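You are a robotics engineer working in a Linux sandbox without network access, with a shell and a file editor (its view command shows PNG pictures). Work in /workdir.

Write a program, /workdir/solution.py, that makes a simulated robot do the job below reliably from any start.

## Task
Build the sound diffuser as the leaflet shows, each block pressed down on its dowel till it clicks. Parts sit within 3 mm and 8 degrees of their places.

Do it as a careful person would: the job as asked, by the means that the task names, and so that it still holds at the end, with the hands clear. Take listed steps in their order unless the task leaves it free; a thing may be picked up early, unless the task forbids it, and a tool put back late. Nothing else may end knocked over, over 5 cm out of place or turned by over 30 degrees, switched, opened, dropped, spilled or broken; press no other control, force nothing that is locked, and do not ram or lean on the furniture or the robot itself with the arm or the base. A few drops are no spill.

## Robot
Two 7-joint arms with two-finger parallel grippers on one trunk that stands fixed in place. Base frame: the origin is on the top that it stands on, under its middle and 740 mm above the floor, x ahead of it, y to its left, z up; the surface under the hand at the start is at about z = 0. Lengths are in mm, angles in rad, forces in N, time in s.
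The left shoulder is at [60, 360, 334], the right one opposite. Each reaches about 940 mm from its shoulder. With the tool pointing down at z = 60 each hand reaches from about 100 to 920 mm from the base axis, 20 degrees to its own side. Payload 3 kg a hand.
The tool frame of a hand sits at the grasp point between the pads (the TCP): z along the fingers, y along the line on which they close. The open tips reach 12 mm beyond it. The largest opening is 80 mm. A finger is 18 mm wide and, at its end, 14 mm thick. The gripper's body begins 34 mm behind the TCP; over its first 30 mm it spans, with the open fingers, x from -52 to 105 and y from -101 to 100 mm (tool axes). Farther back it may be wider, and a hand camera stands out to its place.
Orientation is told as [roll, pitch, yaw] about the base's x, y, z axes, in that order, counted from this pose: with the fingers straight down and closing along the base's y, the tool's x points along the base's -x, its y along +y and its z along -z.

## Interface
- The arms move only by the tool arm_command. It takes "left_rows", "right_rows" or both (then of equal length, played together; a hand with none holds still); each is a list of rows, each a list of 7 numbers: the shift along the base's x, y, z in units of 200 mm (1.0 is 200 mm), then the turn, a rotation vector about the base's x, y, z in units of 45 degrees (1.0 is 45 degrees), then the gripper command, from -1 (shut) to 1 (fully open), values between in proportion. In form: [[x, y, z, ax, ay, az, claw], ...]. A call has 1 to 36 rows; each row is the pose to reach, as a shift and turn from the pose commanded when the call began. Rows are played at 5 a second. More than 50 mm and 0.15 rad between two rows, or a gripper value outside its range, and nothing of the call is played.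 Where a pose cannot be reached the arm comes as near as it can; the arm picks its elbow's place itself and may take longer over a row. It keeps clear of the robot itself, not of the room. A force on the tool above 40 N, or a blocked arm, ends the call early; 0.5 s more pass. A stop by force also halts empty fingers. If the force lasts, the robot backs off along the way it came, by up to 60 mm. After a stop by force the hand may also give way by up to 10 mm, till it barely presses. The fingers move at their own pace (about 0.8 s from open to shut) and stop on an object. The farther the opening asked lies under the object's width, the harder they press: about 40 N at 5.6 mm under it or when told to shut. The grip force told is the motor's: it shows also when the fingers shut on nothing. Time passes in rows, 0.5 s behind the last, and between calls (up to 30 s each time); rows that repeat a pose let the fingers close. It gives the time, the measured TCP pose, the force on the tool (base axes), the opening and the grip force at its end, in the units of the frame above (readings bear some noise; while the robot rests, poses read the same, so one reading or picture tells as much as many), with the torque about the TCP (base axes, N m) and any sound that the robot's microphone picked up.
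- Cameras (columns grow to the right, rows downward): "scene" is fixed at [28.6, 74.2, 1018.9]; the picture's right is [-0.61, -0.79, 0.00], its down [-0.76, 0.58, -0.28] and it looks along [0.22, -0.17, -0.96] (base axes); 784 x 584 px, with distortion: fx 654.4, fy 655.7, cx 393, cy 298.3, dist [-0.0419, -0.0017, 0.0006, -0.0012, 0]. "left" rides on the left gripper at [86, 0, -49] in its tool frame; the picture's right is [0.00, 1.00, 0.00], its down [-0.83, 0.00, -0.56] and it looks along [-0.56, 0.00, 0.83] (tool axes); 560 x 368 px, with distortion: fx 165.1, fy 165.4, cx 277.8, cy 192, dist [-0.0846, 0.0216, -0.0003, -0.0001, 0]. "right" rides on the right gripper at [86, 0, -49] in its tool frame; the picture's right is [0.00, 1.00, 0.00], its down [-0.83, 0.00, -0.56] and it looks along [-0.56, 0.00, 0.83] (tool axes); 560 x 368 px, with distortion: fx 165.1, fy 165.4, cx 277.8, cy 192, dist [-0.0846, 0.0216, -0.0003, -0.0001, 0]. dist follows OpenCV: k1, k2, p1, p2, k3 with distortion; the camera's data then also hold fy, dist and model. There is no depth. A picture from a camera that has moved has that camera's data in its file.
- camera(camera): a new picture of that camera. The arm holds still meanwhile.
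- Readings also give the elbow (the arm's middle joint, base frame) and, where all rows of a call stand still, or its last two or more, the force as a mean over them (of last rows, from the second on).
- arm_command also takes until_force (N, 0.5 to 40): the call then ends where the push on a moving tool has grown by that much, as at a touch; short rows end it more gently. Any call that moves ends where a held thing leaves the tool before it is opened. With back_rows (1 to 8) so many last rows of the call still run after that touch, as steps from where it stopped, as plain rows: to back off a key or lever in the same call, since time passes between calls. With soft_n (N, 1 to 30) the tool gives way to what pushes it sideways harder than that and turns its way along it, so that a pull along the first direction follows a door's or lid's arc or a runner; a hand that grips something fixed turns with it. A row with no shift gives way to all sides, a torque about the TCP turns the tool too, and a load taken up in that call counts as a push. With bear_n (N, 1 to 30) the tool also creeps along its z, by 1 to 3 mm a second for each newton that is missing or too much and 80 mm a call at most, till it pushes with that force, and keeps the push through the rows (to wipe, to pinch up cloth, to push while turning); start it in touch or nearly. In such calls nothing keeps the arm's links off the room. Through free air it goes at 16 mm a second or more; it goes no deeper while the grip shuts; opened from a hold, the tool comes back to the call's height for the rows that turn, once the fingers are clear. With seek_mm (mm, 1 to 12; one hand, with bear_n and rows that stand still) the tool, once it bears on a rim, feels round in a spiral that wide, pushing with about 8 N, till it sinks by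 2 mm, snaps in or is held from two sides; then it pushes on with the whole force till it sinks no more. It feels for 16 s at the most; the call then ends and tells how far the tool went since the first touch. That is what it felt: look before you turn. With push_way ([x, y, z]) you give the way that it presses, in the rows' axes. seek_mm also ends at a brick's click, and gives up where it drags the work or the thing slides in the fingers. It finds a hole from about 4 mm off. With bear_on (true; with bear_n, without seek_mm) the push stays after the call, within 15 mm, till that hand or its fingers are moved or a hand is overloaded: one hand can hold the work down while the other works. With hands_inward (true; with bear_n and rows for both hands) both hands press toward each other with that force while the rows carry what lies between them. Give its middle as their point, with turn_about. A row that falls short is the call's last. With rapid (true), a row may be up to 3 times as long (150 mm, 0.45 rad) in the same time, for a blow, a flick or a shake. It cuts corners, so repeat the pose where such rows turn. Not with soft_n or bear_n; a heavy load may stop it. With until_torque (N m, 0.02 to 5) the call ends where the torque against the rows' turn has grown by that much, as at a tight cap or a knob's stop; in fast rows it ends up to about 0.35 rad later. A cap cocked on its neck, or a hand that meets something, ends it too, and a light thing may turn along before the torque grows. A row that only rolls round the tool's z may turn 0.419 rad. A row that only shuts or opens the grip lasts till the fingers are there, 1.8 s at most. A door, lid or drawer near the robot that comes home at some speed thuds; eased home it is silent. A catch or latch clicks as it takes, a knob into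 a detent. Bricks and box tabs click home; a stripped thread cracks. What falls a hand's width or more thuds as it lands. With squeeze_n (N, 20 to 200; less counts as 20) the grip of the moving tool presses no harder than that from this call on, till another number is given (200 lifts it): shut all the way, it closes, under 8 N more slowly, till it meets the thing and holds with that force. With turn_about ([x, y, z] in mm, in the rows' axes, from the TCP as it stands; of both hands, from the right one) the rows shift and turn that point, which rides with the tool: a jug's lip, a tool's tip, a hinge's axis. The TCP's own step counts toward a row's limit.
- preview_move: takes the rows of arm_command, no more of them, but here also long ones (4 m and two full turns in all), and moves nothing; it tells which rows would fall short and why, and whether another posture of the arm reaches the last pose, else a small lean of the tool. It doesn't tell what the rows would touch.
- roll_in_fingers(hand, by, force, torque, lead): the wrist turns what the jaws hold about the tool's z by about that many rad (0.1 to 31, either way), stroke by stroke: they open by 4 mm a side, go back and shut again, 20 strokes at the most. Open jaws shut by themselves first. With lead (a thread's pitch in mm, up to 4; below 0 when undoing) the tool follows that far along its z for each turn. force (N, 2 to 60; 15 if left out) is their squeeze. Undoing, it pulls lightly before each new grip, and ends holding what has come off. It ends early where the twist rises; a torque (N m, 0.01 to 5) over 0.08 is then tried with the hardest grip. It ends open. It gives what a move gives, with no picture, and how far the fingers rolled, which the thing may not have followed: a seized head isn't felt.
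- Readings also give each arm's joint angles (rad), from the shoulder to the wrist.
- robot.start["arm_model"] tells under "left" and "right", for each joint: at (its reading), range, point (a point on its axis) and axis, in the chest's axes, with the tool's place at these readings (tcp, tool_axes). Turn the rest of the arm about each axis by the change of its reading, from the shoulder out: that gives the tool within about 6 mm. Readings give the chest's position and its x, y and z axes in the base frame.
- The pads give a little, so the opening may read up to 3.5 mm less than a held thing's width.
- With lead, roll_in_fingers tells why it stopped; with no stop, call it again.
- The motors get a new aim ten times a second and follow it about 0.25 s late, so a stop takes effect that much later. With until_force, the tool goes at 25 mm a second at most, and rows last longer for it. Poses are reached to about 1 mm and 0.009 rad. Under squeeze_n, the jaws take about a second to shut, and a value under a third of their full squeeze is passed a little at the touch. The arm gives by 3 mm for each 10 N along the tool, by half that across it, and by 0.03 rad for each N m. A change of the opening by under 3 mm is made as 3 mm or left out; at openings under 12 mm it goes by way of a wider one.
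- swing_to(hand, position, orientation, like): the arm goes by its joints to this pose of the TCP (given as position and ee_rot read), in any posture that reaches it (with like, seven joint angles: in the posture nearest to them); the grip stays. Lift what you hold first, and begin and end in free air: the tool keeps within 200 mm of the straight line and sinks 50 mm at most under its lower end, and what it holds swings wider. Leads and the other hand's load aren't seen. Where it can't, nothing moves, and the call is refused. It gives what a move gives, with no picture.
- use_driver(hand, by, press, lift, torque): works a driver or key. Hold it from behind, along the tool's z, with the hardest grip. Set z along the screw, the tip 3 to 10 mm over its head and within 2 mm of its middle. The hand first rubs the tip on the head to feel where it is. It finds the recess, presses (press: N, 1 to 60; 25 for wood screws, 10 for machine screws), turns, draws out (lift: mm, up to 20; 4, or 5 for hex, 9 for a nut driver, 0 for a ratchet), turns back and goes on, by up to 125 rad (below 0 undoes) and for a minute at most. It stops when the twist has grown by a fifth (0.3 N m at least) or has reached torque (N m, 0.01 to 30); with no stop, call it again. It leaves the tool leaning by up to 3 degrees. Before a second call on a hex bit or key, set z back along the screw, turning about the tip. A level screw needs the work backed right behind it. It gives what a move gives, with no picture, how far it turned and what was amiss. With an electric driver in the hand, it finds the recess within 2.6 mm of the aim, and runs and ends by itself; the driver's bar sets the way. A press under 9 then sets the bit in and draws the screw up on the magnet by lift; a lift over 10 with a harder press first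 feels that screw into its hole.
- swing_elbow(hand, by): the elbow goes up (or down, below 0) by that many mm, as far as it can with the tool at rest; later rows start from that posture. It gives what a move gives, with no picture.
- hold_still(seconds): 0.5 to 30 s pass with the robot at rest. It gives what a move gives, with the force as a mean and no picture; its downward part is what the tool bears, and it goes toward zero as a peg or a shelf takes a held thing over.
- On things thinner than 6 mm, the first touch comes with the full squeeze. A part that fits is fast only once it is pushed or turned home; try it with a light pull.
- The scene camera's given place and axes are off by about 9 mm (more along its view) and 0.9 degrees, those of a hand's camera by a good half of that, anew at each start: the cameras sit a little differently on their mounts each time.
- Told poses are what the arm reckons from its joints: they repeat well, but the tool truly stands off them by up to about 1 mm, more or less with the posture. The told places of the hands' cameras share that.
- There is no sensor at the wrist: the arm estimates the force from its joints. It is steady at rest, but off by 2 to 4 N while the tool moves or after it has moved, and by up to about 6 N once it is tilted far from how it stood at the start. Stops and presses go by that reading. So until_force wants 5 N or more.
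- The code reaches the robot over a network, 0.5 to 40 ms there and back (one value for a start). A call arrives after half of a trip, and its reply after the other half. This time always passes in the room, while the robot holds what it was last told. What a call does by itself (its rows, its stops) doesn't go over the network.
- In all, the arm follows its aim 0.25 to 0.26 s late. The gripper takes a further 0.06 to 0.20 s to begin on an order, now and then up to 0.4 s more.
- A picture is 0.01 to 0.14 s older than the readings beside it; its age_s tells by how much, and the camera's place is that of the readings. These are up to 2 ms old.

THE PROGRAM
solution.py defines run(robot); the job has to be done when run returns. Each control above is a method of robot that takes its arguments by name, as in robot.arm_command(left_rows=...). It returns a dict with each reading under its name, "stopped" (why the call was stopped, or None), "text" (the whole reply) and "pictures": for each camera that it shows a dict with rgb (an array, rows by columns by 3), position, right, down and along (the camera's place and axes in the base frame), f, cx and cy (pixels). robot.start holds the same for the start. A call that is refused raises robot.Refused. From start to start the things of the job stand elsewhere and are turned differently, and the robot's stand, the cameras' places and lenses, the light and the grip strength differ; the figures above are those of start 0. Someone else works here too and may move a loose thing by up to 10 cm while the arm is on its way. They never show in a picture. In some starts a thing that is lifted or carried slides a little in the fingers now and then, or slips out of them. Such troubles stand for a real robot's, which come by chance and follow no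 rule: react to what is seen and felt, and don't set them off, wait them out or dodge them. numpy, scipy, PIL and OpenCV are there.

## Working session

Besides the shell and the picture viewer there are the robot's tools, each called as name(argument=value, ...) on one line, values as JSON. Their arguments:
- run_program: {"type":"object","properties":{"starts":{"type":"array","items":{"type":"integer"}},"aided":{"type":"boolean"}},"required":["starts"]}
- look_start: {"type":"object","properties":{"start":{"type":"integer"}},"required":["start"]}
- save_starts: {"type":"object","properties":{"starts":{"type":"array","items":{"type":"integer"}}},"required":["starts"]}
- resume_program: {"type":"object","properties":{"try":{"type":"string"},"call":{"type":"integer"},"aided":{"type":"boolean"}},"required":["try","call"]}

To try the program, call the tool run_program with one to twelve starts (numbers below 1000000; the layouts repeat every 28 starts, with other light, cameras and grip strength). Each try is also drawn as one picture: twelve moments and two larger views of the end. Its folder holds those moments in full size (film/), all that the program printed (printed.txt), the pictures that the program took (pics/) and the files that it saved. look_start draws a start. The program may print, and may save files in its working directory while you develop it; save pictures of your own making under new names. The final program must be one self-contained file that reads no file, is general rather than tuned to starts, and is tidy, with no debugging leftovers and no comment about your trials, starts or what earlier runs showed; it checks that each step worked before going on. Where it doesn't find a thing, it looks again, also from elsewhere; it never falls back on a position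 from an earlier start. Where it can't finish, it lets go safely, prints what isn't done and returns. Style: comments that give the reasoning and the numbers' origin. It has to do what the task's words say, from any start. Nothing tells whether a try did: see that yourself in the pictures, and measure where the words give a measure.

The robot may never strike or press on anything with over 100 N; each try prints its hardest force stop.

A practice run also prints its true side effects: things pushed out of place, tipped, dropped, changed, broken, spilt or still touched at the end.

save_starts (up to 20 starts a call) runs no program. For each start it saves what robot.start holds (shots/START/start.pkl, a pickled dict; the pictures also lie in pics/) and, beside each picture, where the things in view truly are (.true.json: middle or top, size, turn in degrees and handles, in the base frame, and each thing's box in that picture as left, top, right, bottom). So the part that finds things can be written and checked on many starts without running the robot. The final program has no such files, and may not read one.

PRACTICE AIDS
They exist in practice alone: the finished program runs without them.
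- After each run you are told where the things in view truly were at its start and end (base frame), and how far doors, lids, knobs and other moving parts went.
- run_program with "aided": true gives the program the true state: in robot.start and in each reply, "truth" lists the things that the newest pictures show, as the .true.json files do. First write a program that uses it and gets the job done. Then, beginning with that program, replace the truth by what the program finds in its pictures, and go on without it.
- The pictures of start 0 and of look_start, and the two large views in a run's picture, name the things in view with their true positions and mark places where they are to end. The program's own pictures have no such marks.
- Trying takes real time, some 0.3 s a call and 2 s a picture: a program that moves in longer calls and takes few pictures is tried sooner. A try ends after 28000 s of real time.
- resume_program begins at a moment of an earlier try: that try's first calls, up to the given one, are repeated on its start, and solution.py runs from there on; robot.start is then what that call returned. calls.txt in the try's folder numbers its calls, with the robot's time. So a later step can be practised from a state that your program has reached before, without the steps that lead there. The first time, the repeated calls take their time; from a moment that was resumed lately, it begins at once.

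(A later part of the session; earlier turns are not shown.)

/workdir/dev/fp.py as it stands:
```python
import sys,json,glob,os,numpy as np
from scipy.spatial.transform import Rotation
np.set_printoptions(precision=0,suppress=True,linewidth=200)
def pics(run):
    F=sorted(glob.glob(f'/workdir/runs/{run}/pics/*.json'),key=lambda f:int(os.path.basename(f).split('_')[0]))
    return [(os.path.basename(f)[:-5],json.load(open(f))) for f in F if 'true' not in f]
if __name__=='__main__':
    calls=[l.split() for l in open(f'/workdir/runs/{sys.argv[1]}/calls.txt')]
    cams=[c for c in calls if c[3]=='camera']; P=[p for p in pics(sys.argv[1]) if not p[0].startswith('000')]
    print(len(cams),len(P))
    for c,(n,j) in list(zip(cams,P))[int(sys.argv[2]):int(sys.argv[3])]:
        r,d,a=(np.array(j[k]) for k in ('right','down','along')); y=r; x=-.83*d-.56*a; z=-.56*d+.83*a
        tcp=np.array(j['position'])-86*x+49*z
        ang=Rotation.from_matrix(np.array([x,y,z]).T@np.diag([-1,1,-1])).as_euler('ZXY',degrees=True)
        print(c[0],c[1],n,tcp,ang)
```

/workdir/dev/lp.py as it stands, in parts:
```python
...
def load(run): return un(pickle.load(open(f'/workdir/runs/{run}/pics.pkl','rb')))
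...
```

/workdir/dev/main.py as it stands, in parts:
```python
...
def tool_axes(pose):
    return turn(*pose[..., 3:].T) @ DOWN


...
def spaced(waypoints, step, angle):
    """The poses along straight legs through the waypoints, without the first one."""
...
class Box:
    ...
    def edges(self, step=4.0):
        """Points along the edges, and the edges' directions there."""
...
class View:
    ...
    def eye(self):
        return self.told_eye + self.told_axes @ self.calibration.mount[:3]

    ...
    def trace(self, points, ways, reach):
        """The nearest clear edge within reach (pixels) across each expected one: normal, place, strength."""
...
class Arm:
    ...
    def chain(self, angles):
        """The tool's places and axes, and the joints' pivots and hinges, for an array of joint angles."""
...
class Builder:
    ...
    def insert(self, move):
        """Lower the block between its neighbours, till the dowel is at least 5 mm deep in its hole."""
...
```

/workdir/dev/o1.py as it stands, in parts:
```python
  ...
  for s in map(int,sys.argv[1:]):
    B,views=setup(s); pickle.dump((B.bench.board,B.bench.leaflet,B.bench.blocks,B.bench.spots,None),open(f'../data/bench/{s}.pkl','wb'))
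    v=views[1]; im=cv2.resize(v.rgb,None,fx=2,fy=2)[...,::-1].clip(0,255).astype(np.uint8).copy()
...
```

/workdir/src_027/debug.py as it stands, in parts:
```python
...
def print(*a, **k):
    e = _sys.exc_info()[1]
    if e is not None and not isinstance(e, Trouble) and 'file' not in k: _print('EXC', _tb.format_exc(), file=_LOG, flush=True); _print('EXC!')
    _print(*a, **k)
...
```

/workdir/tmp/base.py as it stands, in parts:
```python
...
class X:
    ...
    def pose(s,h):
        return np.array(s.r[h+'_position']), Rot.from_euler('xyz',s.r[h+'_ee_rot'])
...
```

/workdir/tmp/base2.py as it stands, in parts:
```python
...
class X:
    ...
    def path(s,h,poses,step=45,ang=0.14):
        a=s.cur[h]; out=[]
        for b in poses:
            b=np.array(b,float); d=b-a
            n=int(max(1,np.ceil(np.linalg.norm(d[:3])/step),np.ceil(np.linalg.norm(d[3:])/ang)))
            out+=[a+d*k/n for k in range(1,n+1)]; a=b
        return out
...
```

```bash
cd /workdir; grep -h "PREVIEW" runs/026_*/trace.txt runs/02[0-5]_*/trace.txt | sed -E 's/.*PREVIEW (left|right) \[\[([^]]*)\].*\]\] (\[[^]]*\]).*/\1 \2 \3/' | sort -u | cut -c1-150 | head -90; ls runs/026_start38/pics | head -3; cat runs/026_start38/pics/$(ls runs/026_start38/pics | grep json | grep -v true | sed -n 20p) | head -50
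```

```text
left 108.42, -66.32, 182.7, -1.57, -0.0, -0.0 [-0.92  0.13  2.35  2.62 -0.16  0.61  0.  ]
left 114.1, 24.59, 189.29, -0.52, 0.0, -0.0 [-0.92  0.58  2.2   2.85 -0.69  0.77  1.38]
left 124.98, 41.3, 187.31, -0.52, 0.0, 0.0 [ 0.77 -0.53  0.72  2.92  0.53  0.71  0.48]
left 125.08, 41.22, 187.06, -0.52, 0.0, 0.0 [-1.06  0.59  2.29  2.91 -0.66  0.76  1.31]
left 126.09, 41.23, 189.97, -0.52, 0.0, 0.0 [ 1.05 -0.46  0.37  2.93  0.27  0.66  0.66]
left 151.36, -183.44, 182.75, -2.09, -0.0, 0.0 [-1.09 -0.27  2.49  2.2   0.25  0.74 -0.87]
left 160.49, -179.01, 159.23, 0.52, -0.0, 0.44 [-0.98 -0.39  2.27  2.23  1.07  0.85  1.05]
left 177.43, -237.44, 187.11, -2.09, -0.0, 0.0 [-1.14 -0.45  2.47  1.97  0.37  0.85 -0.96]
left 195.27, -172.43, 188.72, -2.09, 0.0, 0.0 [-0.96 -0.3   2.28  2.21  0.34  0.75 -1.  ]
left 219.97, -106.05, 259.21, -2.09, 0.0, 0.44 [-0.77 -0.21  2.08  2.11 -0.14  1.24 -0.74]
left 224.8, -126.82, 147.03, -3.12, -0.0, -0.0 [ 0.53  0.26  0.69  2.35 -0.28  0.61 -1.68]
left 256.79, 613.84, 279.25, 0.87, 0.0, 0.44 [-0.26 -0.43 -0.62  2.54 -0.2   1.42  0.17]
left 273.37, -380.96, 152.71, -0.0, 0.0, 0.44 [-1.71 -1.24  2.46  0.67  1.02  1.6   0.99]
left 283.57, -271.59, 147.07, -3.14, 0.0, -0.01 [ 0.65  0.72  0.69  1.7  -0.55  0.92 -1.59]
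left 283.89, -260.4, 147.11, -2.62, -0.0, -0.01 [ 0.49  0.78  0.86  1.74 -0.69  0.96 -0.99]
left 284.43, -319.99, 147.06, -3.14, -0.0, -0.0 [ 0.76  0.84  0.64  1.47 -0.55  1.01 -1.61]
left 284.44, -320.1, 147.06, -3.14, -0.0, -0.01 [ 0.76  0.85  0.65  1.47 -0.55  1.02 -1.6 ]
left 284.53, -331.77, 147.06, -3.14, -0.0, -0.0 [ 0.79  0.89  0.65  1.4  -0.56  1.05 -1.6 ]
left 296.2, -367.41, 225.08, -0.52, -0.0, 0.0 [ 1.02  0.86  0.4   1.09 -0.31  1.24  0.87]
left 303.92, -116.59, 147.06, -1.55, 0.0, 0.0 [-1.17 -0.39  2.28  2.25  0.47  0.68 -0.78]
left 315.49, -432.73, 180.67, 1.05, 0.0, 0.44 [1.12 0.99 0.15 1.02 0.29 0.88 2.08]
left 319.16, -258.85, 224.93, -2.09, 0.0, 0.0 [ 0.57  0.6   0.73  1.67 -0.46  1.05 -0.64]
left 420.0, 559.6, 399.9, 0.5, 0.0, -0.0 [-0.52 -0.46  0.01  2.36  0.    1.24 -0.01]
left 420.1, 560.1, 401.0, 0.5, 0.0, -0.0 [-0.5  -0.46 -0.01  2.36 -0.01  1.24 -0.  ]
left 420.2, 560.1, 400.1, 0.5, 0.0, 0.0 [-0.52 -0.46  0.01  2.36  0.    1.24 -0.01]
left 420.2, 560.4, 399.7, 0.5, 0.0, -0.0 [-0.52 -0.46  0.01  2.36  0.    1.24 -0.01]
left 420.3, 559.3, 400.3, 0.5, 0.0, -0.0 [-0.49 -0.46 -0.01  2.36 -0.01  1.24  0.01]
left 420.3, 559.4, 400.5, 0.5, 0.0, -0.0 [-0.52 -0.46  0.01  2.36  0.    1.24 -0.01]
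left 420.3, 560.1, 400.2, 0.5, 0.0, -0.0 [-0.5  -0.46 -0.01  2.36 -0.01  1.24  0.  ]
left 420.4, 559.1, 400.5, 0.5, -0.0, -0.0 [-0.53 -0.46  0.02  2.36  0.01  1.24 -0.01]
left 420.8, 560.1, 399.9, 0.5, 0.0, 0.0 [-0.52 -0.46  0.01  2.36  0.01  1.24 -0.01]
left 420.9, 560.5, 400.1, 0.5, 0.0, 0.0 [-0.52 -0.46  0.01  2.36  0.    1.24 -0.01]
left 438.86, 255.73, 147.18, -3.14, 0.0, 0.02 [-0.13 -0.1   0.42  2.76  0.08  0.46 -2.93]
left 450.75, 291.71, 147.03, -3.14, -0.0, 0.0 [-0.29 -0.09  0.48  2.74  0.09  0.49 -3.04]
left 462.77, 268.34, 147.04, -0.52, 0.0, 0.0 [-0.04 -0.04  0.27  2.68  0.02  0.5  -0.32]
left 463.29, 280.59, 147.05, -0.52, -0.0, -0.0 [-0.04 -0.04  0.24  2.69  0.03  0.49 -0.36]
left 463.69, 196.05, 147.05, -3.14, 0.0, -0.01 [-0.24  0.02  0.62  2.61 -0.02  0.52 -2.75]
left 463.86, 255.82, 147.06, -3.14, -0.0, -0.01 [-0.31 -0.03  0.57  2.67  0.04  0.5  -2.91]
left 464.08, -354.17, 148.97, -1.57, -0.0, -0.26 [ 0.65  1.13  0.68  1.03 -0.57  0.93 -0.33]
left 464.41, 280.14, 147.08, -0.52, -0.0, -0.01 [-0.06 -0.04  0.26  2.69  0.04  0.48 -0.36]
left 464.79, 183.51, 147.06, -0.52, -0.0, 0.01 [ 0.15  0.04  0.26  2.59 -0.01  0.53 -0.11]
left 464.88, 279.48, 147.08, -0.52, 0.0, -0.01 [-0.07 -0.04  0.27  2.7   0.02  0.48 -0.35]
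left 464.99, 280.18, 147.07, -0.52, -0.0, -0.0 [-0.07 -0.04  0.27  2.69  0.03  0.49 -0.35]
left 465.04, 280.44, 147.08, -0.52, 0.0, 0.0 [-0.03 -0.04  0.23  2.68  0.    0.5  -0.33]
left 465.47, 280.43, 147.01, -0.52, -0.0, 0.0 [-0.06 -0.04  0.26  2.68  0.02  0.5  -0.34]
left 476.07, 279.94, 147.01, -2.09, 0.0, -0.0 [-0.19 -0.01  0.38  2.65  0.02  0.5  -1.92]
left 523.96, -284.37, 147.01, -3.14, 0.0, 0.0 [ 0.69  1.15  0.56  0.82 -0.53  1.27 -2.03]
left 547.21, 256.44, 147.11, -0.52, -0.0, -0.01 [ 0.01  0.16  0.2   2.42 -0.05  0.56 -0.28]
left 547.37, 316.74, 147.06, -0.52, -0.0, -0.0 [-0.19  0.15  0.28  2.43 -0.08  0.57 -0.38]
left 547.71, 279.85, 147.04, -0.52, -0.0, 0.0 [-0.02  0.16  0.18  2.42 -0.05  0.57 -0.33]
left 547.91, 315.29, 147.14, -0.52, -0.0, -0.01 [-0.07  0.14  0.15  2.44 -0.03  0.55 -0.41]
left 548.04, 185.01, 147.15, -0.52, -0.0, -0.01 [ 0.12  0.21  0.22  2.35 -0.08  0.58 -0.12]
left 548.48, 220.11, 147.07, -0.52, 0.0, -0.01 [-0.02  0.19  0.29  2.38 -0.1   0.57 -0.17]
left 56.16, -128.01, 147.09, -2.09, 0.0, -0.01 [ 0.42  0.34  1.11  2.42 -0.53  0.62 -0.14]
left 91.74, -108.42, 187.61, -2.09, 0.0, -0.0 [-0.81  0.    2.31  2.49  0.    0.65 -0.59]
right -12.79, -720.28, 248.4, -1.05, -0.0, 0.44 [-1.25 -0.23 -0.4   2.5  -0.34  1.25 -0.4 ]
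right -12.98, -753.71, 248.88, -1.05, 0.0, 0.44 [-1.07 -0.14 -0.57  2.4  -0.33  1.26 -0.41]
right -14.2, -704.28, 247.99, -1.05, 0.0, 0.44 [-1.33 -0.28 -0.33  2.55 -0.34  1.25 -0.41]
right -28.9, 174.87, 205.26, 2.1, -0.0, 0.0 [ 0.42  0.74  1.42  2.16 -0.89  1.05  0.23]
right 108.64, 97.88, 185.02, 1.57, 0.0, 0.0 [-0.12  0.68  1.56  2.45 -0.91  0.93  0.52]
right 115.77, 100.14, 147.04, 3.67, -0.0, -0.0 [ 0.99  0.09  0.45  2.52 -0.08  0.53 -2.15]
right 118.44, 152.55, 196.46, 2.09, 0.0, 0.0 [-0.83 -0.16  2.29  2.33  0.19  0.71 -0.78]
right 118.63, 92.17, 185.81, 1.57, 0.0, 0.0 [ 0.14 -0.08  1.3   2.53  0.13  0.63 -0.23]
right 127.88, 149.04, 148.95, 3.14, -0.0, -0.26 [ 0.67  0.28  0.71  2.32  0.13  0.66 -1.88]
right 138.9, 143.95, 248.43, -0.52, 0.0, 0.44 [ 0.17 -0.07  1.14  2.37  0.7   0.81  1.34]
right 139.54, 143.78, 249.11, -0.52, -0.0, 0.44 [-0.2  -0.32  1.47  2.34  0.95  0.99  1.18]
right 139.63, 144.14, 248.87, -0.52, 0.0, 0.44 [-0.48  0.16  1.81  2.4   0.41  0.7   1.54]
right 156.64, 212.19, 183.66, 2.09, 0.0, 0.0 [-1.11 -0.36  2.5   2.09  0.29  0.79 -0.89]
right 169.75, 135.99, 276.51, 1.57, -0.0, 0.17 [-0.06  0.37  1.51  2.13 -0.42  1.21  0.1 ]
right 169.75, 136.44, 276.56, 1.57, -0.0, 0.17 [ 0.73  0.05  0.64  2.14 -0.07  1.14 -0.16]
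right 169.8, 136.54, 276.86, 1.57, 0.0, 0.18 [ 0.67  0.05  0.7   2.13 -0.07  1.14 -0.16]
right 170.0, 136.18, 276.81, 1.57, 0.0, 0.17 [ 0.29  0.07  1.08  2.15 -0.11  1.14 -0.13]
right 170.0, 136.18, 276.81, 1.57, 0.0, 0.17 [-0.35 -0.39  1.62  2.13  0.37  1.19 -0.5 ]
right 170.0, 136.18, 276.81, 1.57, 0.0, 0.17 [-1.08 -0.05  2.44  2.14 -0.01  1.13 -0.21]
right 170.2, 136.59, 276.61, 1.57, 0.0, 0.17 [ 0.27  0.09  1.11  2.14 -0.12  1.14 -0.12]
right 170.3, 136.09, 276.91, 1.57, -0.0, 0.18 [ 0.42  0.07  0.96  2.14 -0.1   1.14 -0.14]
right 179.57, 162.94, 184.06, 2.09, 0.0, 0.0 [-0.82 -0.33  2.16  2.24  0.4   0.76 -1.03]
right 186.6, 76.8, 147.61, 0.01, 0.01, 0.0 [-0.59 -0.19  1.93  2.54  0.36  0.55  1.02]
right 186.7, 79.6, 147.65, 0.01, 0.0, -0.06 [-0.57 -0.22  1.93  2.55  0.3   0.52  1.09]
right 192.37, 47.52, 193.77, 2.09, 0.0, 0.0 [ 0.15 -0.27  1.14  2.6   0.39  0.7  -1.12]
right 202.58, 267.44, 197.97, 2.09, 0.0, 0.0 [-1.19 -0.54  2.46  1.81  0.41  0.93 -1.  ]
right 205.64, 226.36, 185.02, 2.09, 0.0, 0.0 [ 0.17  1.14  1.44  1.91 -1.2   1.32 -0.09]
right 213.3, 128.2, 147.54, 1.64, -0.01, 0.0 [ 0.58  0.25  0.67  2.36 -0.28  0.6  -0.17]
right 215.63, 220.65, 185.81, 2.09, 0.0, 0.0 [ 0.28  0.73  1.15  1.96 -0.8   1.01 -0.29]
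right 216.01, 253.9, 184.51, 2.09, 0.0, 0.0 [-1.   -0.65  2.22  1.85  0.63  0.97 -1.16]
right 223.72, -1.47, 148.89, 3.13, 0.0, 0.25 [-0.59  0.58  1.7   2.69 -1.23  0.87 -1.04]
right 232.26, 26.31, 147.13, 3.14, 0.0, -0.01 [ 0.28 -0.02  0.87  2.65  0.05  0.51 -2.04]
right 234.61, 229.4, 184.56, 2.09, 0.0, 0.0 [ 0.22  0.91  1.25  1.88 -0.96  1.15 -0.24]
right 240.98, 122.89, 199.38, 2.1, 0.0, 0.0 [ 0.38  0.14  0.83  2.32 -0.16  0.73 -0.77]
right 243.05, 220.11, 185.48, 2.09, 0.0, 0.0 [ 0.31  0.66  1.05  1.95 -0.7   0.97 -0.39]
000_left.json
000_left.png
000_right.json
{"position": [294.8, -244.2, 77.9], "right": [0.0668, -0.9978, 0.0025], "down": [-0.8255, -0.0539, 0.5618], "along": [-0.5604, -0.0396, -0.8272], "f": 165.1, "cx": 277.8, "cy": 192.0, "fy": 165.4, "dist": [-0.0846, 0.0216, -0.0003, -0.0001, 0], "model": "radial", "age_s": 0.068}
```

```bash
cd /workdir; grep -n "483\.\|482\.\|477\." runs/026_start38/calls.txt; for s in 66 69; do echo == $s; python dev/fp.py 027_start$s 0 400 | awk '{gsub(/[\[\]]/," "); if ($4<150 && ($5<-60 && $5>-220 || $5>60 && $5<220)) print}' ; done; python - <<'E'
import pickle
s=pickle.load(open('/workdir/shots/0/start.pkl','rb'))
print(s['arm_model']['left'])
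print(s.keys())
E
```

```text
246:246 477.1 s arm_command
247:247 477.1 s camera
248:248 477.9 s arm_command
249:249 482.1 s arm_command
250:250 482.1 s camera
251:251 482.9 s arm_command
252:252 483.9 s arm_command
== 66
83 171.2 103_right  124.  94. 146.   -157.    0.   -0. 
86 176.7 106_right  125.  94.  46.   -157.    0.   -0. 
89 179.1 109_right  124.  93.  24.   -157.    0.   -0. 
132 245.4 158_right  124. 218.  46.    84.  -0. -15. 
186 358.9 217_left    92. -164.   55.   -150.    0.  -15. 
192 367.2 224_left    92. -164.  148.   -150.    0.  -15. 
197 373.8 229_left    91. -165.  147.   -150.   -0.   -0. 
200 379.4 232_left    91. -164.   47.   -151.   -0.   -0. 
203 381.8 235_left    90. -165.   25.   -150.    0.   -0. 
231 436.8 266_left    80. -164.   62.   -120.    0.   -0. 
237 445.1 272_left    80. -165.  147.   -120.    0.   -0. 
241 453.4 276_left    89. -150.  150.   -120.    0.  -30. 
261 488.8 298_left   144. -210.  187.   -150.    0.   -0. 
266 491.2 303_left    89. -112.  187.   -120.   -0.   -0. 
274 496.8 311_left    68. -164.  187.   120.  -0.  -0. 
283 538.6 321_right    90. -152.  149.   -120.   -0.  -30. 
286 543.5 324_right    91. -150.   63.   -120.   -0.  -31. 
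289 546.3 328_right    90. -151.   31.   -120.   -0.  -30. 
294 563.2 333_right  127. 117.  69.   -30.  -0.  60. 
300 571.5 339_right  126. 117. 157.   -30.   0.  60. 
305 587.1 345_right  114. 123. 146.   -121.   -0.   -0. 
308 591.7 348_right  113. 123.  70.   -120.   -0.    0. 
311 594.3 351_right  113. 123.  43.   -120.   -0.    0. 
446 846.0 493_right  110. 120.  78.   30. -0. 44. 
452 854.0 499_right  110. 120. 148.   30. -0. 50. 
456 860.0 503_right  110. 122. 147.   120.  -0.  15. 
459 864.5 506_right  110. 121.  74.   120.   0.  15. 
462 867.2 509_right  108. 122.  43.   120.   0.  15. 
== 69
121 228.2 143_left   145. -182.  184.   30. -0. -0. 
357 681.4 398_left   49. 184. 149.   -32.   0.  50. 
360 686.4 401_left   50. 185.  62.   -31.   0.  50. 
363 689.1 404_left   50. 184.  30.   -31.   0.  50. 
367 700.7 408_left    94. -164.   61.   -0.  0. 50. 
373 709.0 415_left    94. -164.  150.    0. -0. 49. 
399 767.8 442_right    90. -149.  148.   -90.   0. -30. 
402 772.8 445_right    90. -148.   61.   -89.  -0. -30. 
405 775.1 448_right    91. -147.   38.   -89.  -0. -30. 
410 792.7 454_right   108. -154.   70.   30. -0. 60. 
416 800.7 460_right   108. -156.  156.   30.  0. 59. 
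473 927.4 519_left    91. -163.  147.   -150.    0.    0. 
476 931.9 522_left    90. -165.   71.   -150.   -0.   -0. 
479 934.4 525_left    89. -166.   44.   -150.   -0.    0. 
{'at': [0.24051, 0.30194, 0.07662, 1.72177, -0.02531, 1.11876, 0.32481], 'range': [[-2.86234, 2.86234], [-1.72788, 1.72788], [-2.86234, 2.86234], [0.10472, 3.03687], [-2.86234, 2.86234], [-0.57596, 3.12414], [-3.64774, 2.07694]], 'point': [[60.0, 360.0, 0.0], [60.0, 360.0, 0.0], [151.3, 337.6, 301.7], [226.0, 312.8, 277.3], [588.2, 193.0, 183.7], [588.2, 193.0, 183.7], [671.6, 164.9, 76.7]], 'axis': [[0.0, 0.0, -1.0], [0.2382, 0.9712, 0.0], [-0.2888, 0.0708, -0.9548], [0.3086, 0.9509, -0.0228], [-0.8525, 0.2871, 0.4368], [0.3192, 0.9477, 0.0], [0.0, 0.0, 1.0]], 'slides': [False, False, False, False, False, False, False], 'tcp': [671.6, 164.9, -23.3], 'tool_axes': [[-1.0, 0.0, 0.0], [0.0, 1.0, 0.0], [0.0, 0.0, -1.0]]}
dict_keys(['stopped', 'text', 'time', 'left_position', 'left_ee_rot', 'left_contact_force', 'left_ft_torque', 'left_gripper_width', 'left_grip_force', 'left_joint angles', 'left_elbow', 'right_position', 'right_ee_rot', 'right_contact_force', 'right_ft_torque', 'right_gripper_width', 'right_grip_force', 'right_joint angles', 'right_elbow', 'chest position', 'chest axes', 'pictures', 'arm_model'])
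```

```bash
cd /workdir; cp solution.py src_027/solution_final.py; python dev/fp.py 027_start69 0 400 | sed -n 20,140p | awk '{gsub(/[\[\]]/," "); $1=$1; printf "%s | ", $0; if (NR%2==0) print ""}'; sed -n 238,250p runs/027_start66/calls.txt; sed -n 370,392p runs/027_start69/calls.txt
```

```text
69 133.9 084_left 322. -185. 304. -60. -0. 20. | 72 136.7 088_left 171. -136. 277. -90. -0. 10. | 
76 153.4 093_left 373. -225. 154. -90. 0. 25. | 80 156.5 097_left 192. -101. 185. -120. -0. -0. | 
84 161.1 102_left 181. -167. 185. 0. 0. -0. | 88 163.3 106_left 291. -308. 153. -0. 0. 25. | 
93 181.7 112_left 202. -225. 147. 3. -0. -0. | 100 192.4 120_left 397. 331. 309. -0. -0. 25. | 
103 196.0 123_left 347. 1. 339. -0. 0. 25. | 106 199.6 126_left 322. -185. 304. -60. 0. 20. | 
109 201.8 129_left 169. -136. 277. -90. -0. 10. | 113 218.2 134_left 307. -300. 184. -120. -0. 0. | 
117 220.5 138_left 167. -160. 185. -120. 1. -0. | 121 228.2 143_left 145. -182. 184. 30. -0. -0. | 
125 231.7 147_left 268. -366. 152. 0. 0. 25. | 129 249.6 152_left 242. -167. 149. -175. 0. 16. | 
132 255.0 155_left 241. -166. 52. -175. 1. 16. | 135 257.3 159_left 240. -166. 27. -175. 1. 16. | 
139 266.4 163_left 495. -220. 55. -150. 0. 15. | 145 275.0 170_left 495. -220. 148. -150. 0. 12. | 
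149 278.9 174_left 488. -223. 148. -149. 0. -0. | 152 284.6 177_left 488. -223. 46. -150. 0. -0. | 
155 286.9 181_left 488. -223. 25. -150. 0. -0. | 158 291.7 184_left 284. -51. 160. -90. -0. -0. | 
161 296.9 187_left 284. -53. 67. -90. 0. -1. | 170 309.8 197_left 285. -53. 144. -90. 0. -1. | 
174 318.1 201_left 285. -224. 144. -176. -0. -0. | 177 321.4 205_left 282. -224. 99. -176. -0. -0. | 
180 323.8 208_left 283. -225. 78. -176. -0. -0. | 184 333.4 212_left 487. -225. 105. -150. -0. -0. | 
190 341.7 219_left 488. -224. 147. -150. 0. -0. | 194 347.1 223_left 211. -224. 147. -87. 0. -0. | 
197 352.5 226_left 211. -225. 51. -87. 0. -0. | 200 354.8 229_left 210. -226. 29. -87. 0. -0. | 
203 359.5 233_left 323. 27. 160. -90. 0. -0. | 206 364.8 236_left 323. 27. 65. -90. -0. -0. | 
214 386.5 245_left 323. 27. 146. -90. 0. -1. | 221 411.3 253_right 283. 222. 146. 177. -0. -0. | 
224 414.6 256_right 283. 220. 100. 176. -0. -0. | 227 417.2 259_right 282. 220. 71. 177. -0. -0. | 
231 429.4 264_right 536. -308. 97. 60. -0. -0. | 237 437.5 270_right 536. -308. 146. 60. -0. -0. | 
241 444.0 274_right 213. 272. 145. 157. -0. -0. | 244 449.4 278_right 212. 271. 50. 157. 0. -0. | 
247 451.7 281_right 210. 272. 28. 157. 0. -0. | 250 456.7 284_right 245. 106. 159. 90. 0. -0. | 
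253 462.1 287_right 244. 107. 65. 91. -0. -0. | 261 489.1 296_right 244. 108. 144. 91. -0. -1. | 
265 494.9 300_right 360. 376. 144. 84. -0. 0. | 268 497.3 303_right 359. 374. 122. 86. -0. -0. | 
271 499.8 306_right 358. 373. 94. 86. -0. -0. | 275 512.9 311_right 439. -295. 123. 30. -0. -0. | 
281 520.8 317_right 440. -296. 146. 30. -0. -0. | 289 534.3 326_right 227. 360. 148. -179. 0. -15. | 
292 539.8 329_right 228. 359. 52. 180. -0. -15. | 295 542.1 332_right 227. 359. 28. -180. -0. -15. | 
299 554.0 336_right 223. 220. 54. 60. -0. -15. | 305 562.2 342_right 224. 219. 147. 60. -0. -15. | 
310 566.4 348_right 223. 218. 146. 61. -0. -0. | 313 571.8 351_right 224. 219. 50. 60. 0. -0. | 
316 574.1 354_right 224. 220. 28. 60. -0. 0. | 319 578.5 357_right 205. 27. 159. 90. -0. 0. | 
322 583.7 360_right 206. 28. 65. 91. 0. -0. | 330 607.1 369_right 205. 28. 143. 91. -0. -0. | 
337 616.8 376_right 221. 261. 154. -30. 0. 25. | 346 634.3 386_left 222. 262. 227. -30. -0. 25. | 
357 681.4 398_left 49. 184. 149. -32. 0. 50. | 360 686.4 401_left 50. 185. 62. -31. 0. 50. | 
363 689.1 404_left 50. 184. 30. -31. 0. 50. | 367 700.7 408_left 94. -164. 61. -0. 0. 50. | 
373 709.0 415_left 94. -164. 150. 0. -0. 49. | 382 727.8 424_left 398. 331. 310. 0. 0. 25. | 
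385 730.5 427_left 347. -0. 339. -0. 0. 25. | 388 734.1 430_left 323. -184. 305. -60. 0. 20. | 
391 736.9 433_left 170. -136. 276. -90. 0. 10. | 399 767.8 442_right 90. -149. 148. -90. 0. -30. | 
402 772.8 445_right 90. -148. 61. -89. -0. -30. | 405 775.1 448_right 91. -147. 38. -89. -0. -30. | 
410 792.7 454_right 108. -154. 70. 30. -0. 60. | 416 800.7 460_right 108. -156. 156. 30. 0. 59. | 
421 810.6 465_right 284. 371. 146. 88. 0. 0. | 424 814.9 468_right 284. 373. 75. 89. -0. -0. | 
427 817.4 471_right 284. 373. 46. 89. -0. -0. | 430 821.6 474_right 322. 106. 177. 90. 0. -0. | 
433 826.9 477_right 323. 107. 85. 91. -0. -0. | 442 858.0 487_right 323. 108. 143. 91. -0. -1. | 
446 879.3 491_right 295. -150. 144. 4. 0. -0. | 449 883.7 494_right 295. -149. 73. 4. -0. -0. | 
452 886.3 497_right 295. -149. 47. 4. 0. -0. | 455 890.1 501_right 333. -49. 178. 1. 0. -0. | 
458 895.0 504_right 335. -49. 95. 1. -0. -0. | 466 907.0 512_right 335. -49. 144. 1. -0. 0. | 
473 927.4 519_left 91. -163. 147. -150. 0. 0. | 476 931.9 522_left 90. -165. 71. -150. -0. -0. | 
479 934.4 525_left 89. -166. 44. -150. -0. 0. | 482 939.6 529_left 207. -12. 179. -89. 0. -0. | 
485 944.5 532_left 208. -14. 97. -89. 0. -0. | 493 956.5 540_left 207. -13. 145. -89. 0. -0. | 
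498 966.5 545_left 220. -300. 144. -179. -0. -0. | 501 970.8 548_left 219. -299. 74. -179. -0. -0. | 
504 973.3 551_left 216. -299. 47. -179. -0. -0. | 507 977.8 554_left 293. 28. 179. -180. -0. -0. | 
510 982.8 557_left 291. 28. 95. -180. 0. -1. | 518 995.4 566_left 291. 27. 144. -179. -0. -1. | 
525 1019.3 573_right 283. 295. 148. -2. -0. -15. | 528 1023.7 576_right 284. 296. 77. -1. -0. -15. | 
531 1026.2 579_right 284. 296. 47. -1. -0. -15. | 534 1032.0 582_right 206. 66. 177. 91. -0. -15. | 
537 1037.0 585_right 206. 66. 96. 91. 0. -15. | 545 1049.2 594_right 206. 66. 146. 91. 0. -15. | 
549 1056.3 598_right 360. -150. 144. 93. 0. 0. | 552 1059.7 601_right 359. -147. 98. 93. -0. -0. | 
555 1062.2 604_right 359. -147. 70. 93. -0. -0. | 558 1066.5 607_right 323. -10. 202. 91. 0. -0. | 
561 1070.5 610_right 324. -9. 144. 91. -0. -0. | 569 1085.4 618_right 324. -9. 144. 91. 0. -0. | 
573 1091.1 622_right 491. -224. 144. 31. 0. 0. | 576 1094.7 625_right 490. -222. 94. 31. -0. -0. | 
579 1097.2 629_right 491. -221. 67. 30. 0. -0. | 582 1101.5 632_right 245. -49. 203. 91. 0. -0. | 
585 1105.4 635_right 246. -49. 145. 91. -0. -1. | 238 451.3 s preview_move
239 451.4 s preview_move
240 453.3 s arm_command
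241 453.4 s camera
242 454.2 s arm_command
243 458.3 s arm_command
244 458.6 s preview_move
245 460.0 s arm_command
246 460.0 s preview_move
247 464.9 s arm_command
248 464.9 s camera
249 465.1 s preview_move
250 468.6 s arm_command
370 706.1 s arm_command
371 707.9 s arm_command
372 709.0 s arm_command
373 709.0 s camera
374 713.9 s preview_move
375 713.9 s preview_move
376 720.2 s arm_command
377 721.3 s arm_command
378 721.5 s preview_move
379 722.9 s arm_command
380 723.0 s preview_move
381 727.7 s arm_command
382 727.8 s camera
383 727.8 s preview_move
384 730.5 s arm_command
385 730.5 s camera
386 730.6 s preview_move
387 734.1 s arm_command
388 734.1 s camera
389 734.2 s preview_move
390 736.9 s arm_command
391 736.9 s camera
392 745.1 s preview_move
```

```bash
cd /workdir; python dev/fp.py 027_start69 10 21; sed -n '50,63p;90,100p' runs/027_start69/calls.txt; cat > solution.py <<'E'
def run(robot):
    print(robot.start['text'])
    robot.camera(camera='scene')
    robot.camera(camera='left')
E
```

```text
184 184
40 64.2 049_left [ 170. -136.  277.] [-90.  -0.  10.]
43 68.1 053_left [254.   6. 186.] [-90.   0.  10.]
46 71.1 056_left [232.  -5. 187.] [-160.   -0.   10.]
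49 76.5 060_left [301.  23. 192.] [ 0. -0. -0.]
53 112.8 066_left [ 211. -150.  147.] [-177.    0.   -0.]
56 118.2 069_left [ 209. -149.   50.] [-177.    0.   -0.]
63 128.2 078_left [397. 330. 309.] [ 0. -0. 25.]
66 131.1 081_left [347.  -0. 339.] [ 0.  0. 25.]
69 133.9 084_left [ 322. -185.  304.] [-60.  -0.  20.]
72 136.7 088_left [ 171. -136.  277.] [-90.  -0.  10.]
76 153.4 093_left [ 373. -225.  154.] [-90.   0.  25.]
50 106.5 s preview_move
51 106.6 s preview_move
52 112.8 s arm_command
53 112.8 s camera
54 113.6 s arm_command
55 118.2 s arm_command
56 118.2 s camera
57 119.0 s arm_command
58 120.5 s arm_command
59 120.5 s preview_move
60 122.1 s arm_command
61 122.1 s preview_move
62 128.2 s arm_command
63 128.2 s camera
90 179.5 s preview_move
91 179.5 s preview_move
92 181.7 s arm_command
93 181.7 s camera
94 182.6 s arm_command
95 186.5 s arm_command
96 186.6 s preview_move
97 187.9 s arm_command
98 187.9 s preview_move
99 192.4 s arm_command
100 192.4 s camera
```

resume_program(try="027_start69", call=95)

```text
start 69: the program ran to its end; ended at 187 s after 2 calls; force stops 0; side effects: none; picture: runs/028_start69/film.png
truly, at the start (base frame, mm): diffuser backboard middle [258.0, 27.0, 17.0], turned -90.0 degrees; pale wooden block middle [228.0, 359.0, 17.0], turned -90.0 degrees; pale wooden block middle [210.0, -150.0, 17.0], turned -87.0 degrees; pale wooden block middle [214.0, 271.0, 17.0], turned 67.0 degrees; pale wooden block middle [210.0, -225.0, 17.0], turned -88.0 degrees; honey wooden block middle [210.0, -300.0, 29.0], turned -89.0 degrees; honey wooden block middle [285.0, -150.0, 29.0], turned -86.0 degrees; honey wooden block middle [285.0, 370.0, 29.0], turned -92.0 degrees; honey wooden block middle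 [285.0, 295.0, 29.0], turned -92.0 degrees; red wooden block middle [285.0, -225.0, 42.0], turned -86.0 degrees; red wooden block middle [285.0, 220.0, 42.0], turned -93.0 degrees; red wooden block middle [285.0, -300.0, 42.0], turned -89.0 degrees; red wooden block middle [360.0, -150.0, 42.0], turned -88.0 degrees; dark wooden block middle [360.0, 370.0, 54.0], turned -94.0 degrees; dark wooden block middle [360.0, -225.0, 54.0], turned -87.0 degrees; dark wooden block middle [360.0, 295.0, 54.0], turned -90.0 degrees
truly, at the end (base frame, mm): diffuser backboard middle [258.0, 27.0, 17.0], turned -90.0 degrees; pale wooden block middle [228.0, 359.0, 17.0], turned -90.0 degrees; pale wooden block middle [234.0, -167.0, 17.0], turned -85.0 degrees; pale wooden block middle [214.0, 271.0, 17.0], turned 67.0 degrees; pale wooden block middle [210.0, -225.0, 17.0], turned -88.0 degrees; honey wooden block middle [210.0, -300.0, 29.0], turned -89.0 degrees; honey wooden block middle [285.0, -150.0, 29.0], turned -86.0 degrees; honey wooden block middle [285.0, 370.0, 29.0], turned -92.0 degrees; honey wooden block middle [285.0, 295.0, 29.0], turned -92.0 degrees; red wooden block middle [285.0, -225.0, 42.0], turned -86.0 degrees; red wooden block middle [285.0, 220.0, 42.0], turned -93.0 degrees; red wooden block middle [285.0, -300.0, 42.0], turned -89.0 degrees; red wooden block middle [360.0, -150.0, 42.0], turned -88.0 degrees; dark wooden block middle [360.0, 370.0, 54.0], turned -94.0 degrees; dark wooden block middle [360.0, -225.0, 54.0], turned -87.0 degrees; dark wooden block middle [360.0, 295.0, 54.0], turned -90.0 degrees
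time: 186.5
left_position: [202.5, -224.5, 69.4]
left_ee_rot: [0.0, 0.0, 0.044]
left_contact_force: [1.0, -2.6, 0.1]
left_ft_torque: [0.28, 0.0, 0.03]
left_gripper_width: 46.0
left_grip_force: 0.1
left_joint angles: [-1.023, -0.798, 2.328, 1.957, 0.845, 0.77, 0.845]
left_elbow: [-27.0, 101.9, 514.0]
right_position: [21.8, -1002.8, 374.7]
right_ee_rot: [0.282, 0.014, -1.606]
right_contact_force: [-0.8, -1.3, 0.0]
right_ft_torque: [0.07, -0.06, -0.14]
right_gripper_width: 80.1
right_grip_force: 0.1
right_joint angles: [0.705, -0.424, -2.257, 1.576, -0.042, 1.299, 0.024]
right_elbow: [-34.1, -524.1, 601.0]
left joints allow a turn about the tool's z of: [0.349, 0.0]
chest position: [0.1, -0.1, 333.9]
chest axes: [[1.0, 0.0, 0.0], [0.0, 1.0, 0.0], [0.0, 0.0, 1.0]]
stops so far: 1
stopped in row 18 (left hand): the arm was blocked (arm near the robot's body); the commanded pose is now the measured one
```

```bash
cd /workdir; ls runs/028_start69 runs/028_start69/pics | tail -20
```

```text
runs/028_start69:
calls.txt
film
film.png
pics
printed.txt
solution.py

runs/028_start69/pics:
116_scene.json
116_scene.png
117_left.json
117_left.png
```

View /workdir/runs/028_start69/film.png

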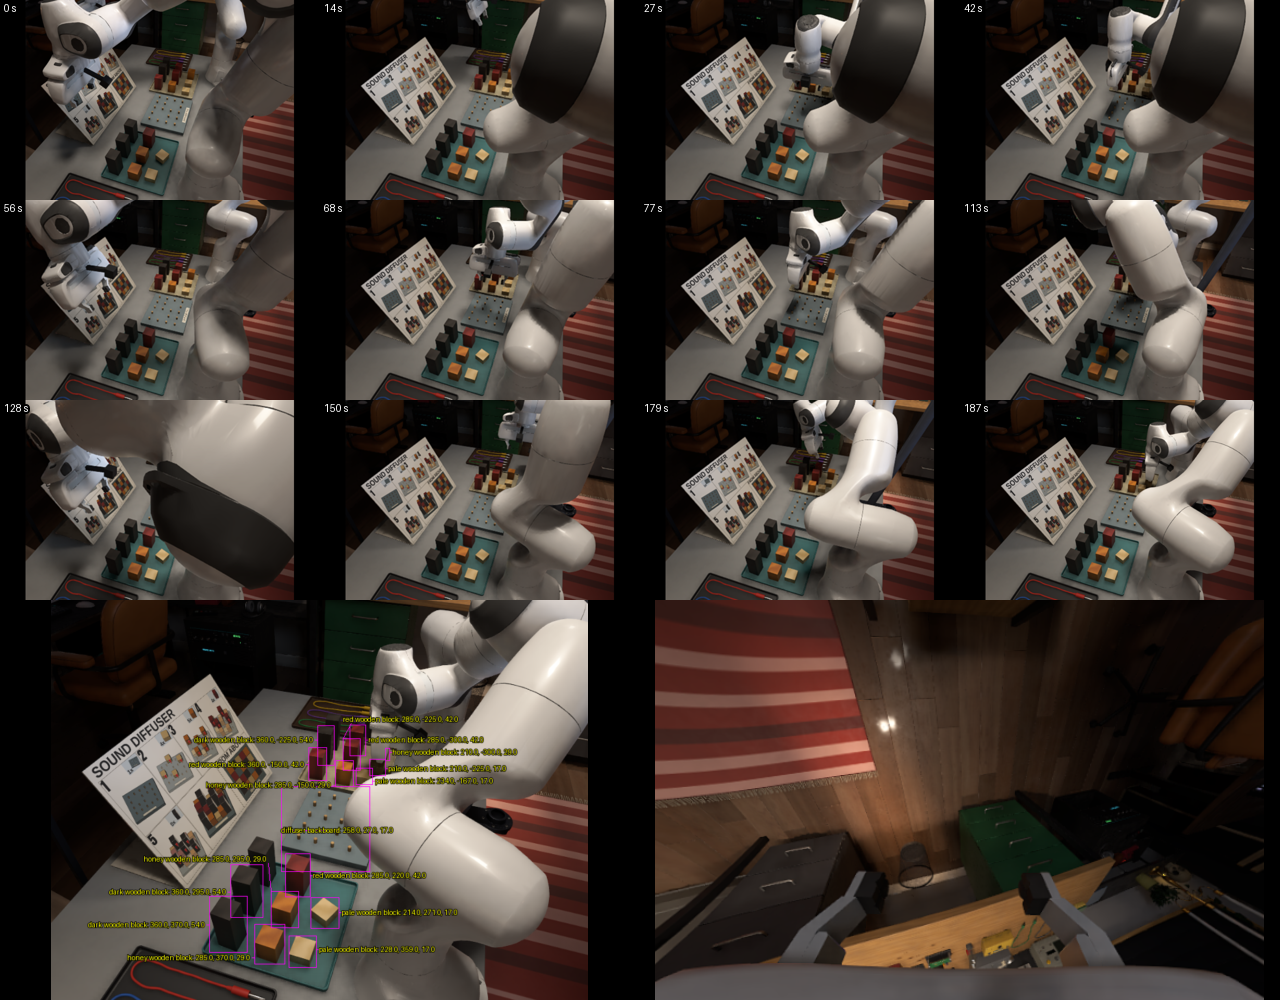

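```bash
cd /workdir; cat > dev/ik1.py <<'E'
from o1 import *
import re
np.set_printoptions(precision=2,suppress=True,linewidth=200)
def track(arm,q,poses,w=300,lam=1e-3,pull=0):
    for p in poses:
        W=tool_axes(p)
        for _ in range(4):
            tcp,axes,piv,h=arm.chain(q[None])
            miss=np.r_[(p[:3]-tcp[0])/w,Rotation.from_matrix(W@axes[0].T).as_rotvec()]
            J=np.c_[np.cross(h[0],tcp[0]-piv[0])/w,h[0]].T
            P=J.T@np.linalg.inv(J@J.T+lam*np.eye(6))
            q=np.clip(q+P@miss+pull*(np.eye(7)-P@J)@(arm.limits.mean(0)-q),*arm.limits)
    return q
def events(run):
    for l in open(f'../runs/{run}/trace.txt'):
        if m:=re.match(r'\s+([\d.]+) ([lr]) \d+ \[([^]]*)\]',l): yield 'play',m[2],np.array(m[3].split(),float),float(m[1])
        elif m:=re.match(r'\s+swing (l|r)\w+ \[[^]]*\] \[([^]]*)\]',l): yield 'swing',m[1],np.array(m[2].split(),float),0
        elif m:=re.match(r'\s+PREVIEW (l|r)\w+ \[\[.*\]\] \[([^]]*)\]',l): yield 'seen',m[1],np.array(m[2].split(),float),0
if __name__=='__main__':
    B=Builder(Fake); A={a.name[0]:a for a in B.arms}
    for run in sys.argv[2:]:
        q={};pose={};last=None
        for k,a,v,t in events(run):
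            arm=A[a]
            if k=='swing': q[a]=v; pose[a]=arm.gate.copy(); n=0
            elif a not in q: continue
            elif k=='play': q[a]=track(arm,q[a],spaced([pose[a],v],40,.13),pull=float(sys.argv[1])); pose[a]=v; n+=1
            elif n and (last is None or (last!=v).any()): print(run,a,n,pose[a][:4],v[:3],q[a][:3]); last=v; q[a]=v; n=0
E
cd dev; python ik1.py 0 026_start38 026_start33 026_start47 | head -60; python - <<'E'
import pickle,sys
sys.path.insert(0,'.')
from o1 import *
for s in range(0,28):
    try: b=pickle.load(open(f'../data/bench/{s}.pkl','rb'))
    except Exception as e: continue
    L=b[1][0]; E=L.edges()[0]; print(s,b[0].place.round(1),L.centre.round(),'top %.0f minx %.0f'%(L.top,E[:,0].min()),end=' | ')
E
```

```text
026_start38 l 42 [ 177.25 -237.39  187.32   -2.09] [-1.14 -0.45  2.47] [-1.5  -0.37  2.86]
026_start38 l 1 [  91.77 -108.44  187.32   -2.09] [-0.81  0.    2.31] [-0.84 -0.    2.35]
026_start38 r 25 [405.44 333.34 200.29   2.09] [-1.68 -1.    2.49] [-1.67 -1.    2.47]
026_start38 r 1 [276.95 387.81 200.29   3.14] [-1.51 -1.03  2.47] [-1.59 -0.98  2.65]
026_start38 l 13 [548.04 185.01 147.15  -0.52] [0.12 0.21 0.22] [0.07 0.22 0.26]
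026_start33 r 16 [328.1  -62.3  147.34   1.57] [ 0.2  -0.09  0.66] [-1.17  0.18  1.94]
026_start33 l 13 [463.86 255.82 147.06  -3.14] [-0.31 -0.03  0.57] [-0.78 -0.05  1.04]
026_start33 r 2 [138.99 144.06 248.72  -0.52] [-0.2  -0.32  1.47] [-0.44 -1.38  1.33]
026_start33 r 2 [139.56 144.07 249.05  -0.52] [-0.48  0.16  1.81] [-0.44 -1.39  1.33]
026_start33 r 11 [489.12 306.65 192.72   2.62] [0.69 1.13 0.7 ] [0.72 1.12 0.65]
026_start33 r 9 [489.58 306.16 192.31   2.62] [0.68 1.17 0.77] [0.66 1.17 0.82]
026_start33 r 5 [489.42 306.28 191.8    2.62] [0.72 1.1  0.62] [-1.89 -1.1   2.56]
026_start33 r 9 [489.9  305.52 193.38   2.62] [0.7  1.13 0.7 ] [0.69 1.13 0.71]
026_start33 r 2 [139.11 144.   248.55  -0.52] [ 0.17 -0.07  1.14] [-0.45 -1.44  1.32]
026_start33 r 6 [489.82 306.26 191.86   2.62] [0.7  1.15 0.72] [0.6  1.25 1.04]
026_start33 r 5 [ 256.79 -613.84  279.25   -0.87] [-0.65 -0.36 -0.25] [-0.66 -0.36 -0.23]
026_start33 r 6 [ 73.73 146.62 244.16   2.04] [0.18 1.34 1.76] [0.25 0.14 1.33]
026_start33 r 3 [489.88 306.35 191.56   2.62] [0.73 1.12 0.63] [0.71 1.12 0.66]
026_start33 r 6 [ 77.4  146.55 248.98   2.04] [0.13 1.06 1.69] [0.25 0.1  1.32]
026_start33 r 3 [489.16 305.82 191.92   2.62] [0.71 1.1  0.64] [0.7  1.12 0.67]
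026_start33 r 4 [170.   136.18 276.81   1.57] [0.27 0.09 1.11] [0.18 0.09 1.21]
026_start33 r 5 [-28.9  174.87 205.26   2.1 ] [0.42 0.74 1.42] [0.62 0.36 1.14]
026_start33 r 3 [489.36 306.14 192.05   2.62] [0.72 1.11 0.63] [0.71 1.12 0.66]
026_start33 r 5 [489.87 306.15 192.     2.62] [0.67 1.17 0.8 ] [0.65 1.18 0.85]
026_start33 r 5 [ 256.79 -613.84  279.25   -0.87] [-0.79 -0.35 -0.11] [-0.81 -0.35 -0.09]
026_start33 r 4 [ 49.38 184.97 203.42   1.57] [0.52 0.35 1.1 ] [-0.21 -1.1   1.59]
026_start33 r 6 [ 76.43 146.45 247.53   2.04] [0.15 1.16 1.71] [0.25 0.11 1.32]
026_start33 r 3 [489.42 305.93 192.39   2.62] [0.73 1.12 0.63] [0.7  1.12 0.68]
026_start47 r 8 [170.   136.18 276.81   1.57] [0.73 0.05 0.64] [0.83 0.04 0.54]
026_start47 r 1 [374.76 318.79 197.72   2.09] [-1.56 -0.9   2.45] [-1.58 -0.89  2.49]
026_start47 r 1 [246.28 373.26 267.72   3.14] [-1.42 -0.86  2.46] [-1.5  -0.82  2.61]
026_start47 r 3 [298.75 392.43 187.6    2.09] [-1.57 -1.1   2.47] [-1.54 -1.13  2.39]
026_start47 r 25 [451.32 244.88 224.63   2.09] [-1.63 -0.78  2.42] [-1.67 -0.74  2.49]
0 [256.6 -70.5  -0. ] [566.  17. 125.] top 267 minx 464 | 1 [274.5 -73.9   0.1] [525. -26. 124.] top 266 minx 423 | 2 [247.4  40.4   0. ] [525.  -1. 124.] top 265 minx 431 | 3 [268.8 -75.1   0. ] [543. -87. 125.] top 266 minx 431 | 4 [277.6 -76.3   0. ] [528.  13. 124.] top 265 minx 421 | 5 [261.9 -62.    0. ] [ 541. -165.  125.] top 266 minx 417 | 6 [274.5 -78.7   0. ] [ 558. -123.  125.] top 267 minx 460 | 7 [249.  -64.9  -0.1] [ 575. -175.  125.] top 267 minx 478 | 8 [245.4 -52.    0. ] [ 567. -123.  124.] top 266 minx 463 | 9 [259.6 -63.1   0.1] [521.  54. 125.] top 266 minx 416 | 10 [274.3 -58.8  -0. ] [ 550. -184.  124.] top 265 minx 453 | 11 [242.4  30.1  -0.1] [540.  80. 125.] top 268 minx 432 | 12 [277.9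 -51.4  -0. ] [533.  20. 124.] top 266 minx 442 | 13 [258.   26.5  -0. ] [569.  85. 124.] top 265 minx 468 | 14 [251.1 -60.1  -0. ] [ 559. -131.  125.] top 266 minx 466 | 15 [274.3 -65.3   0. ] [ 540. -104.  124.] top 265 minx 447 | 16 [250.5 -51.5  -0. ] [568. -25. 124.] top 266 minx 476 | 17 [266.9 -57.2  -0. ] [ 531. -120.  125.] top 266 minx 434 | 18 [263.5 -57.1  -0. ] [542. -21. 125.] top 267 minx 448 | 19 [251.5 -16.8  -0.1] [540. -29. 125.] top 266 minx 444 | 20 [278.3 -67.7  -0.1] [529. -56. 124.] top 266 minx 437 | 21 [274.   34.4   0. ] [539. -47. 125.] top 267 minx 441 | 22 [265.2 130.3   0.1] [550.  61. 125.] top 267 minx 449 | 23 [263. -52.  -0.] [549. -22. 124.] top 265 minx 444 | 24 [268.1 -72.5  -0. ] [550. -28. 125.] top 267 minx 438 | 25 [256.6 -58.2  -0.1] [ 522. -151.  125.] top 266 minx 421 | 26 [259. -76.   0.] [ 547. -117.  125.] top 267 minx 429 | 27 [257.7 -74.7   0.1] [526.  49. 126.] top 268 minx 427 | 
```

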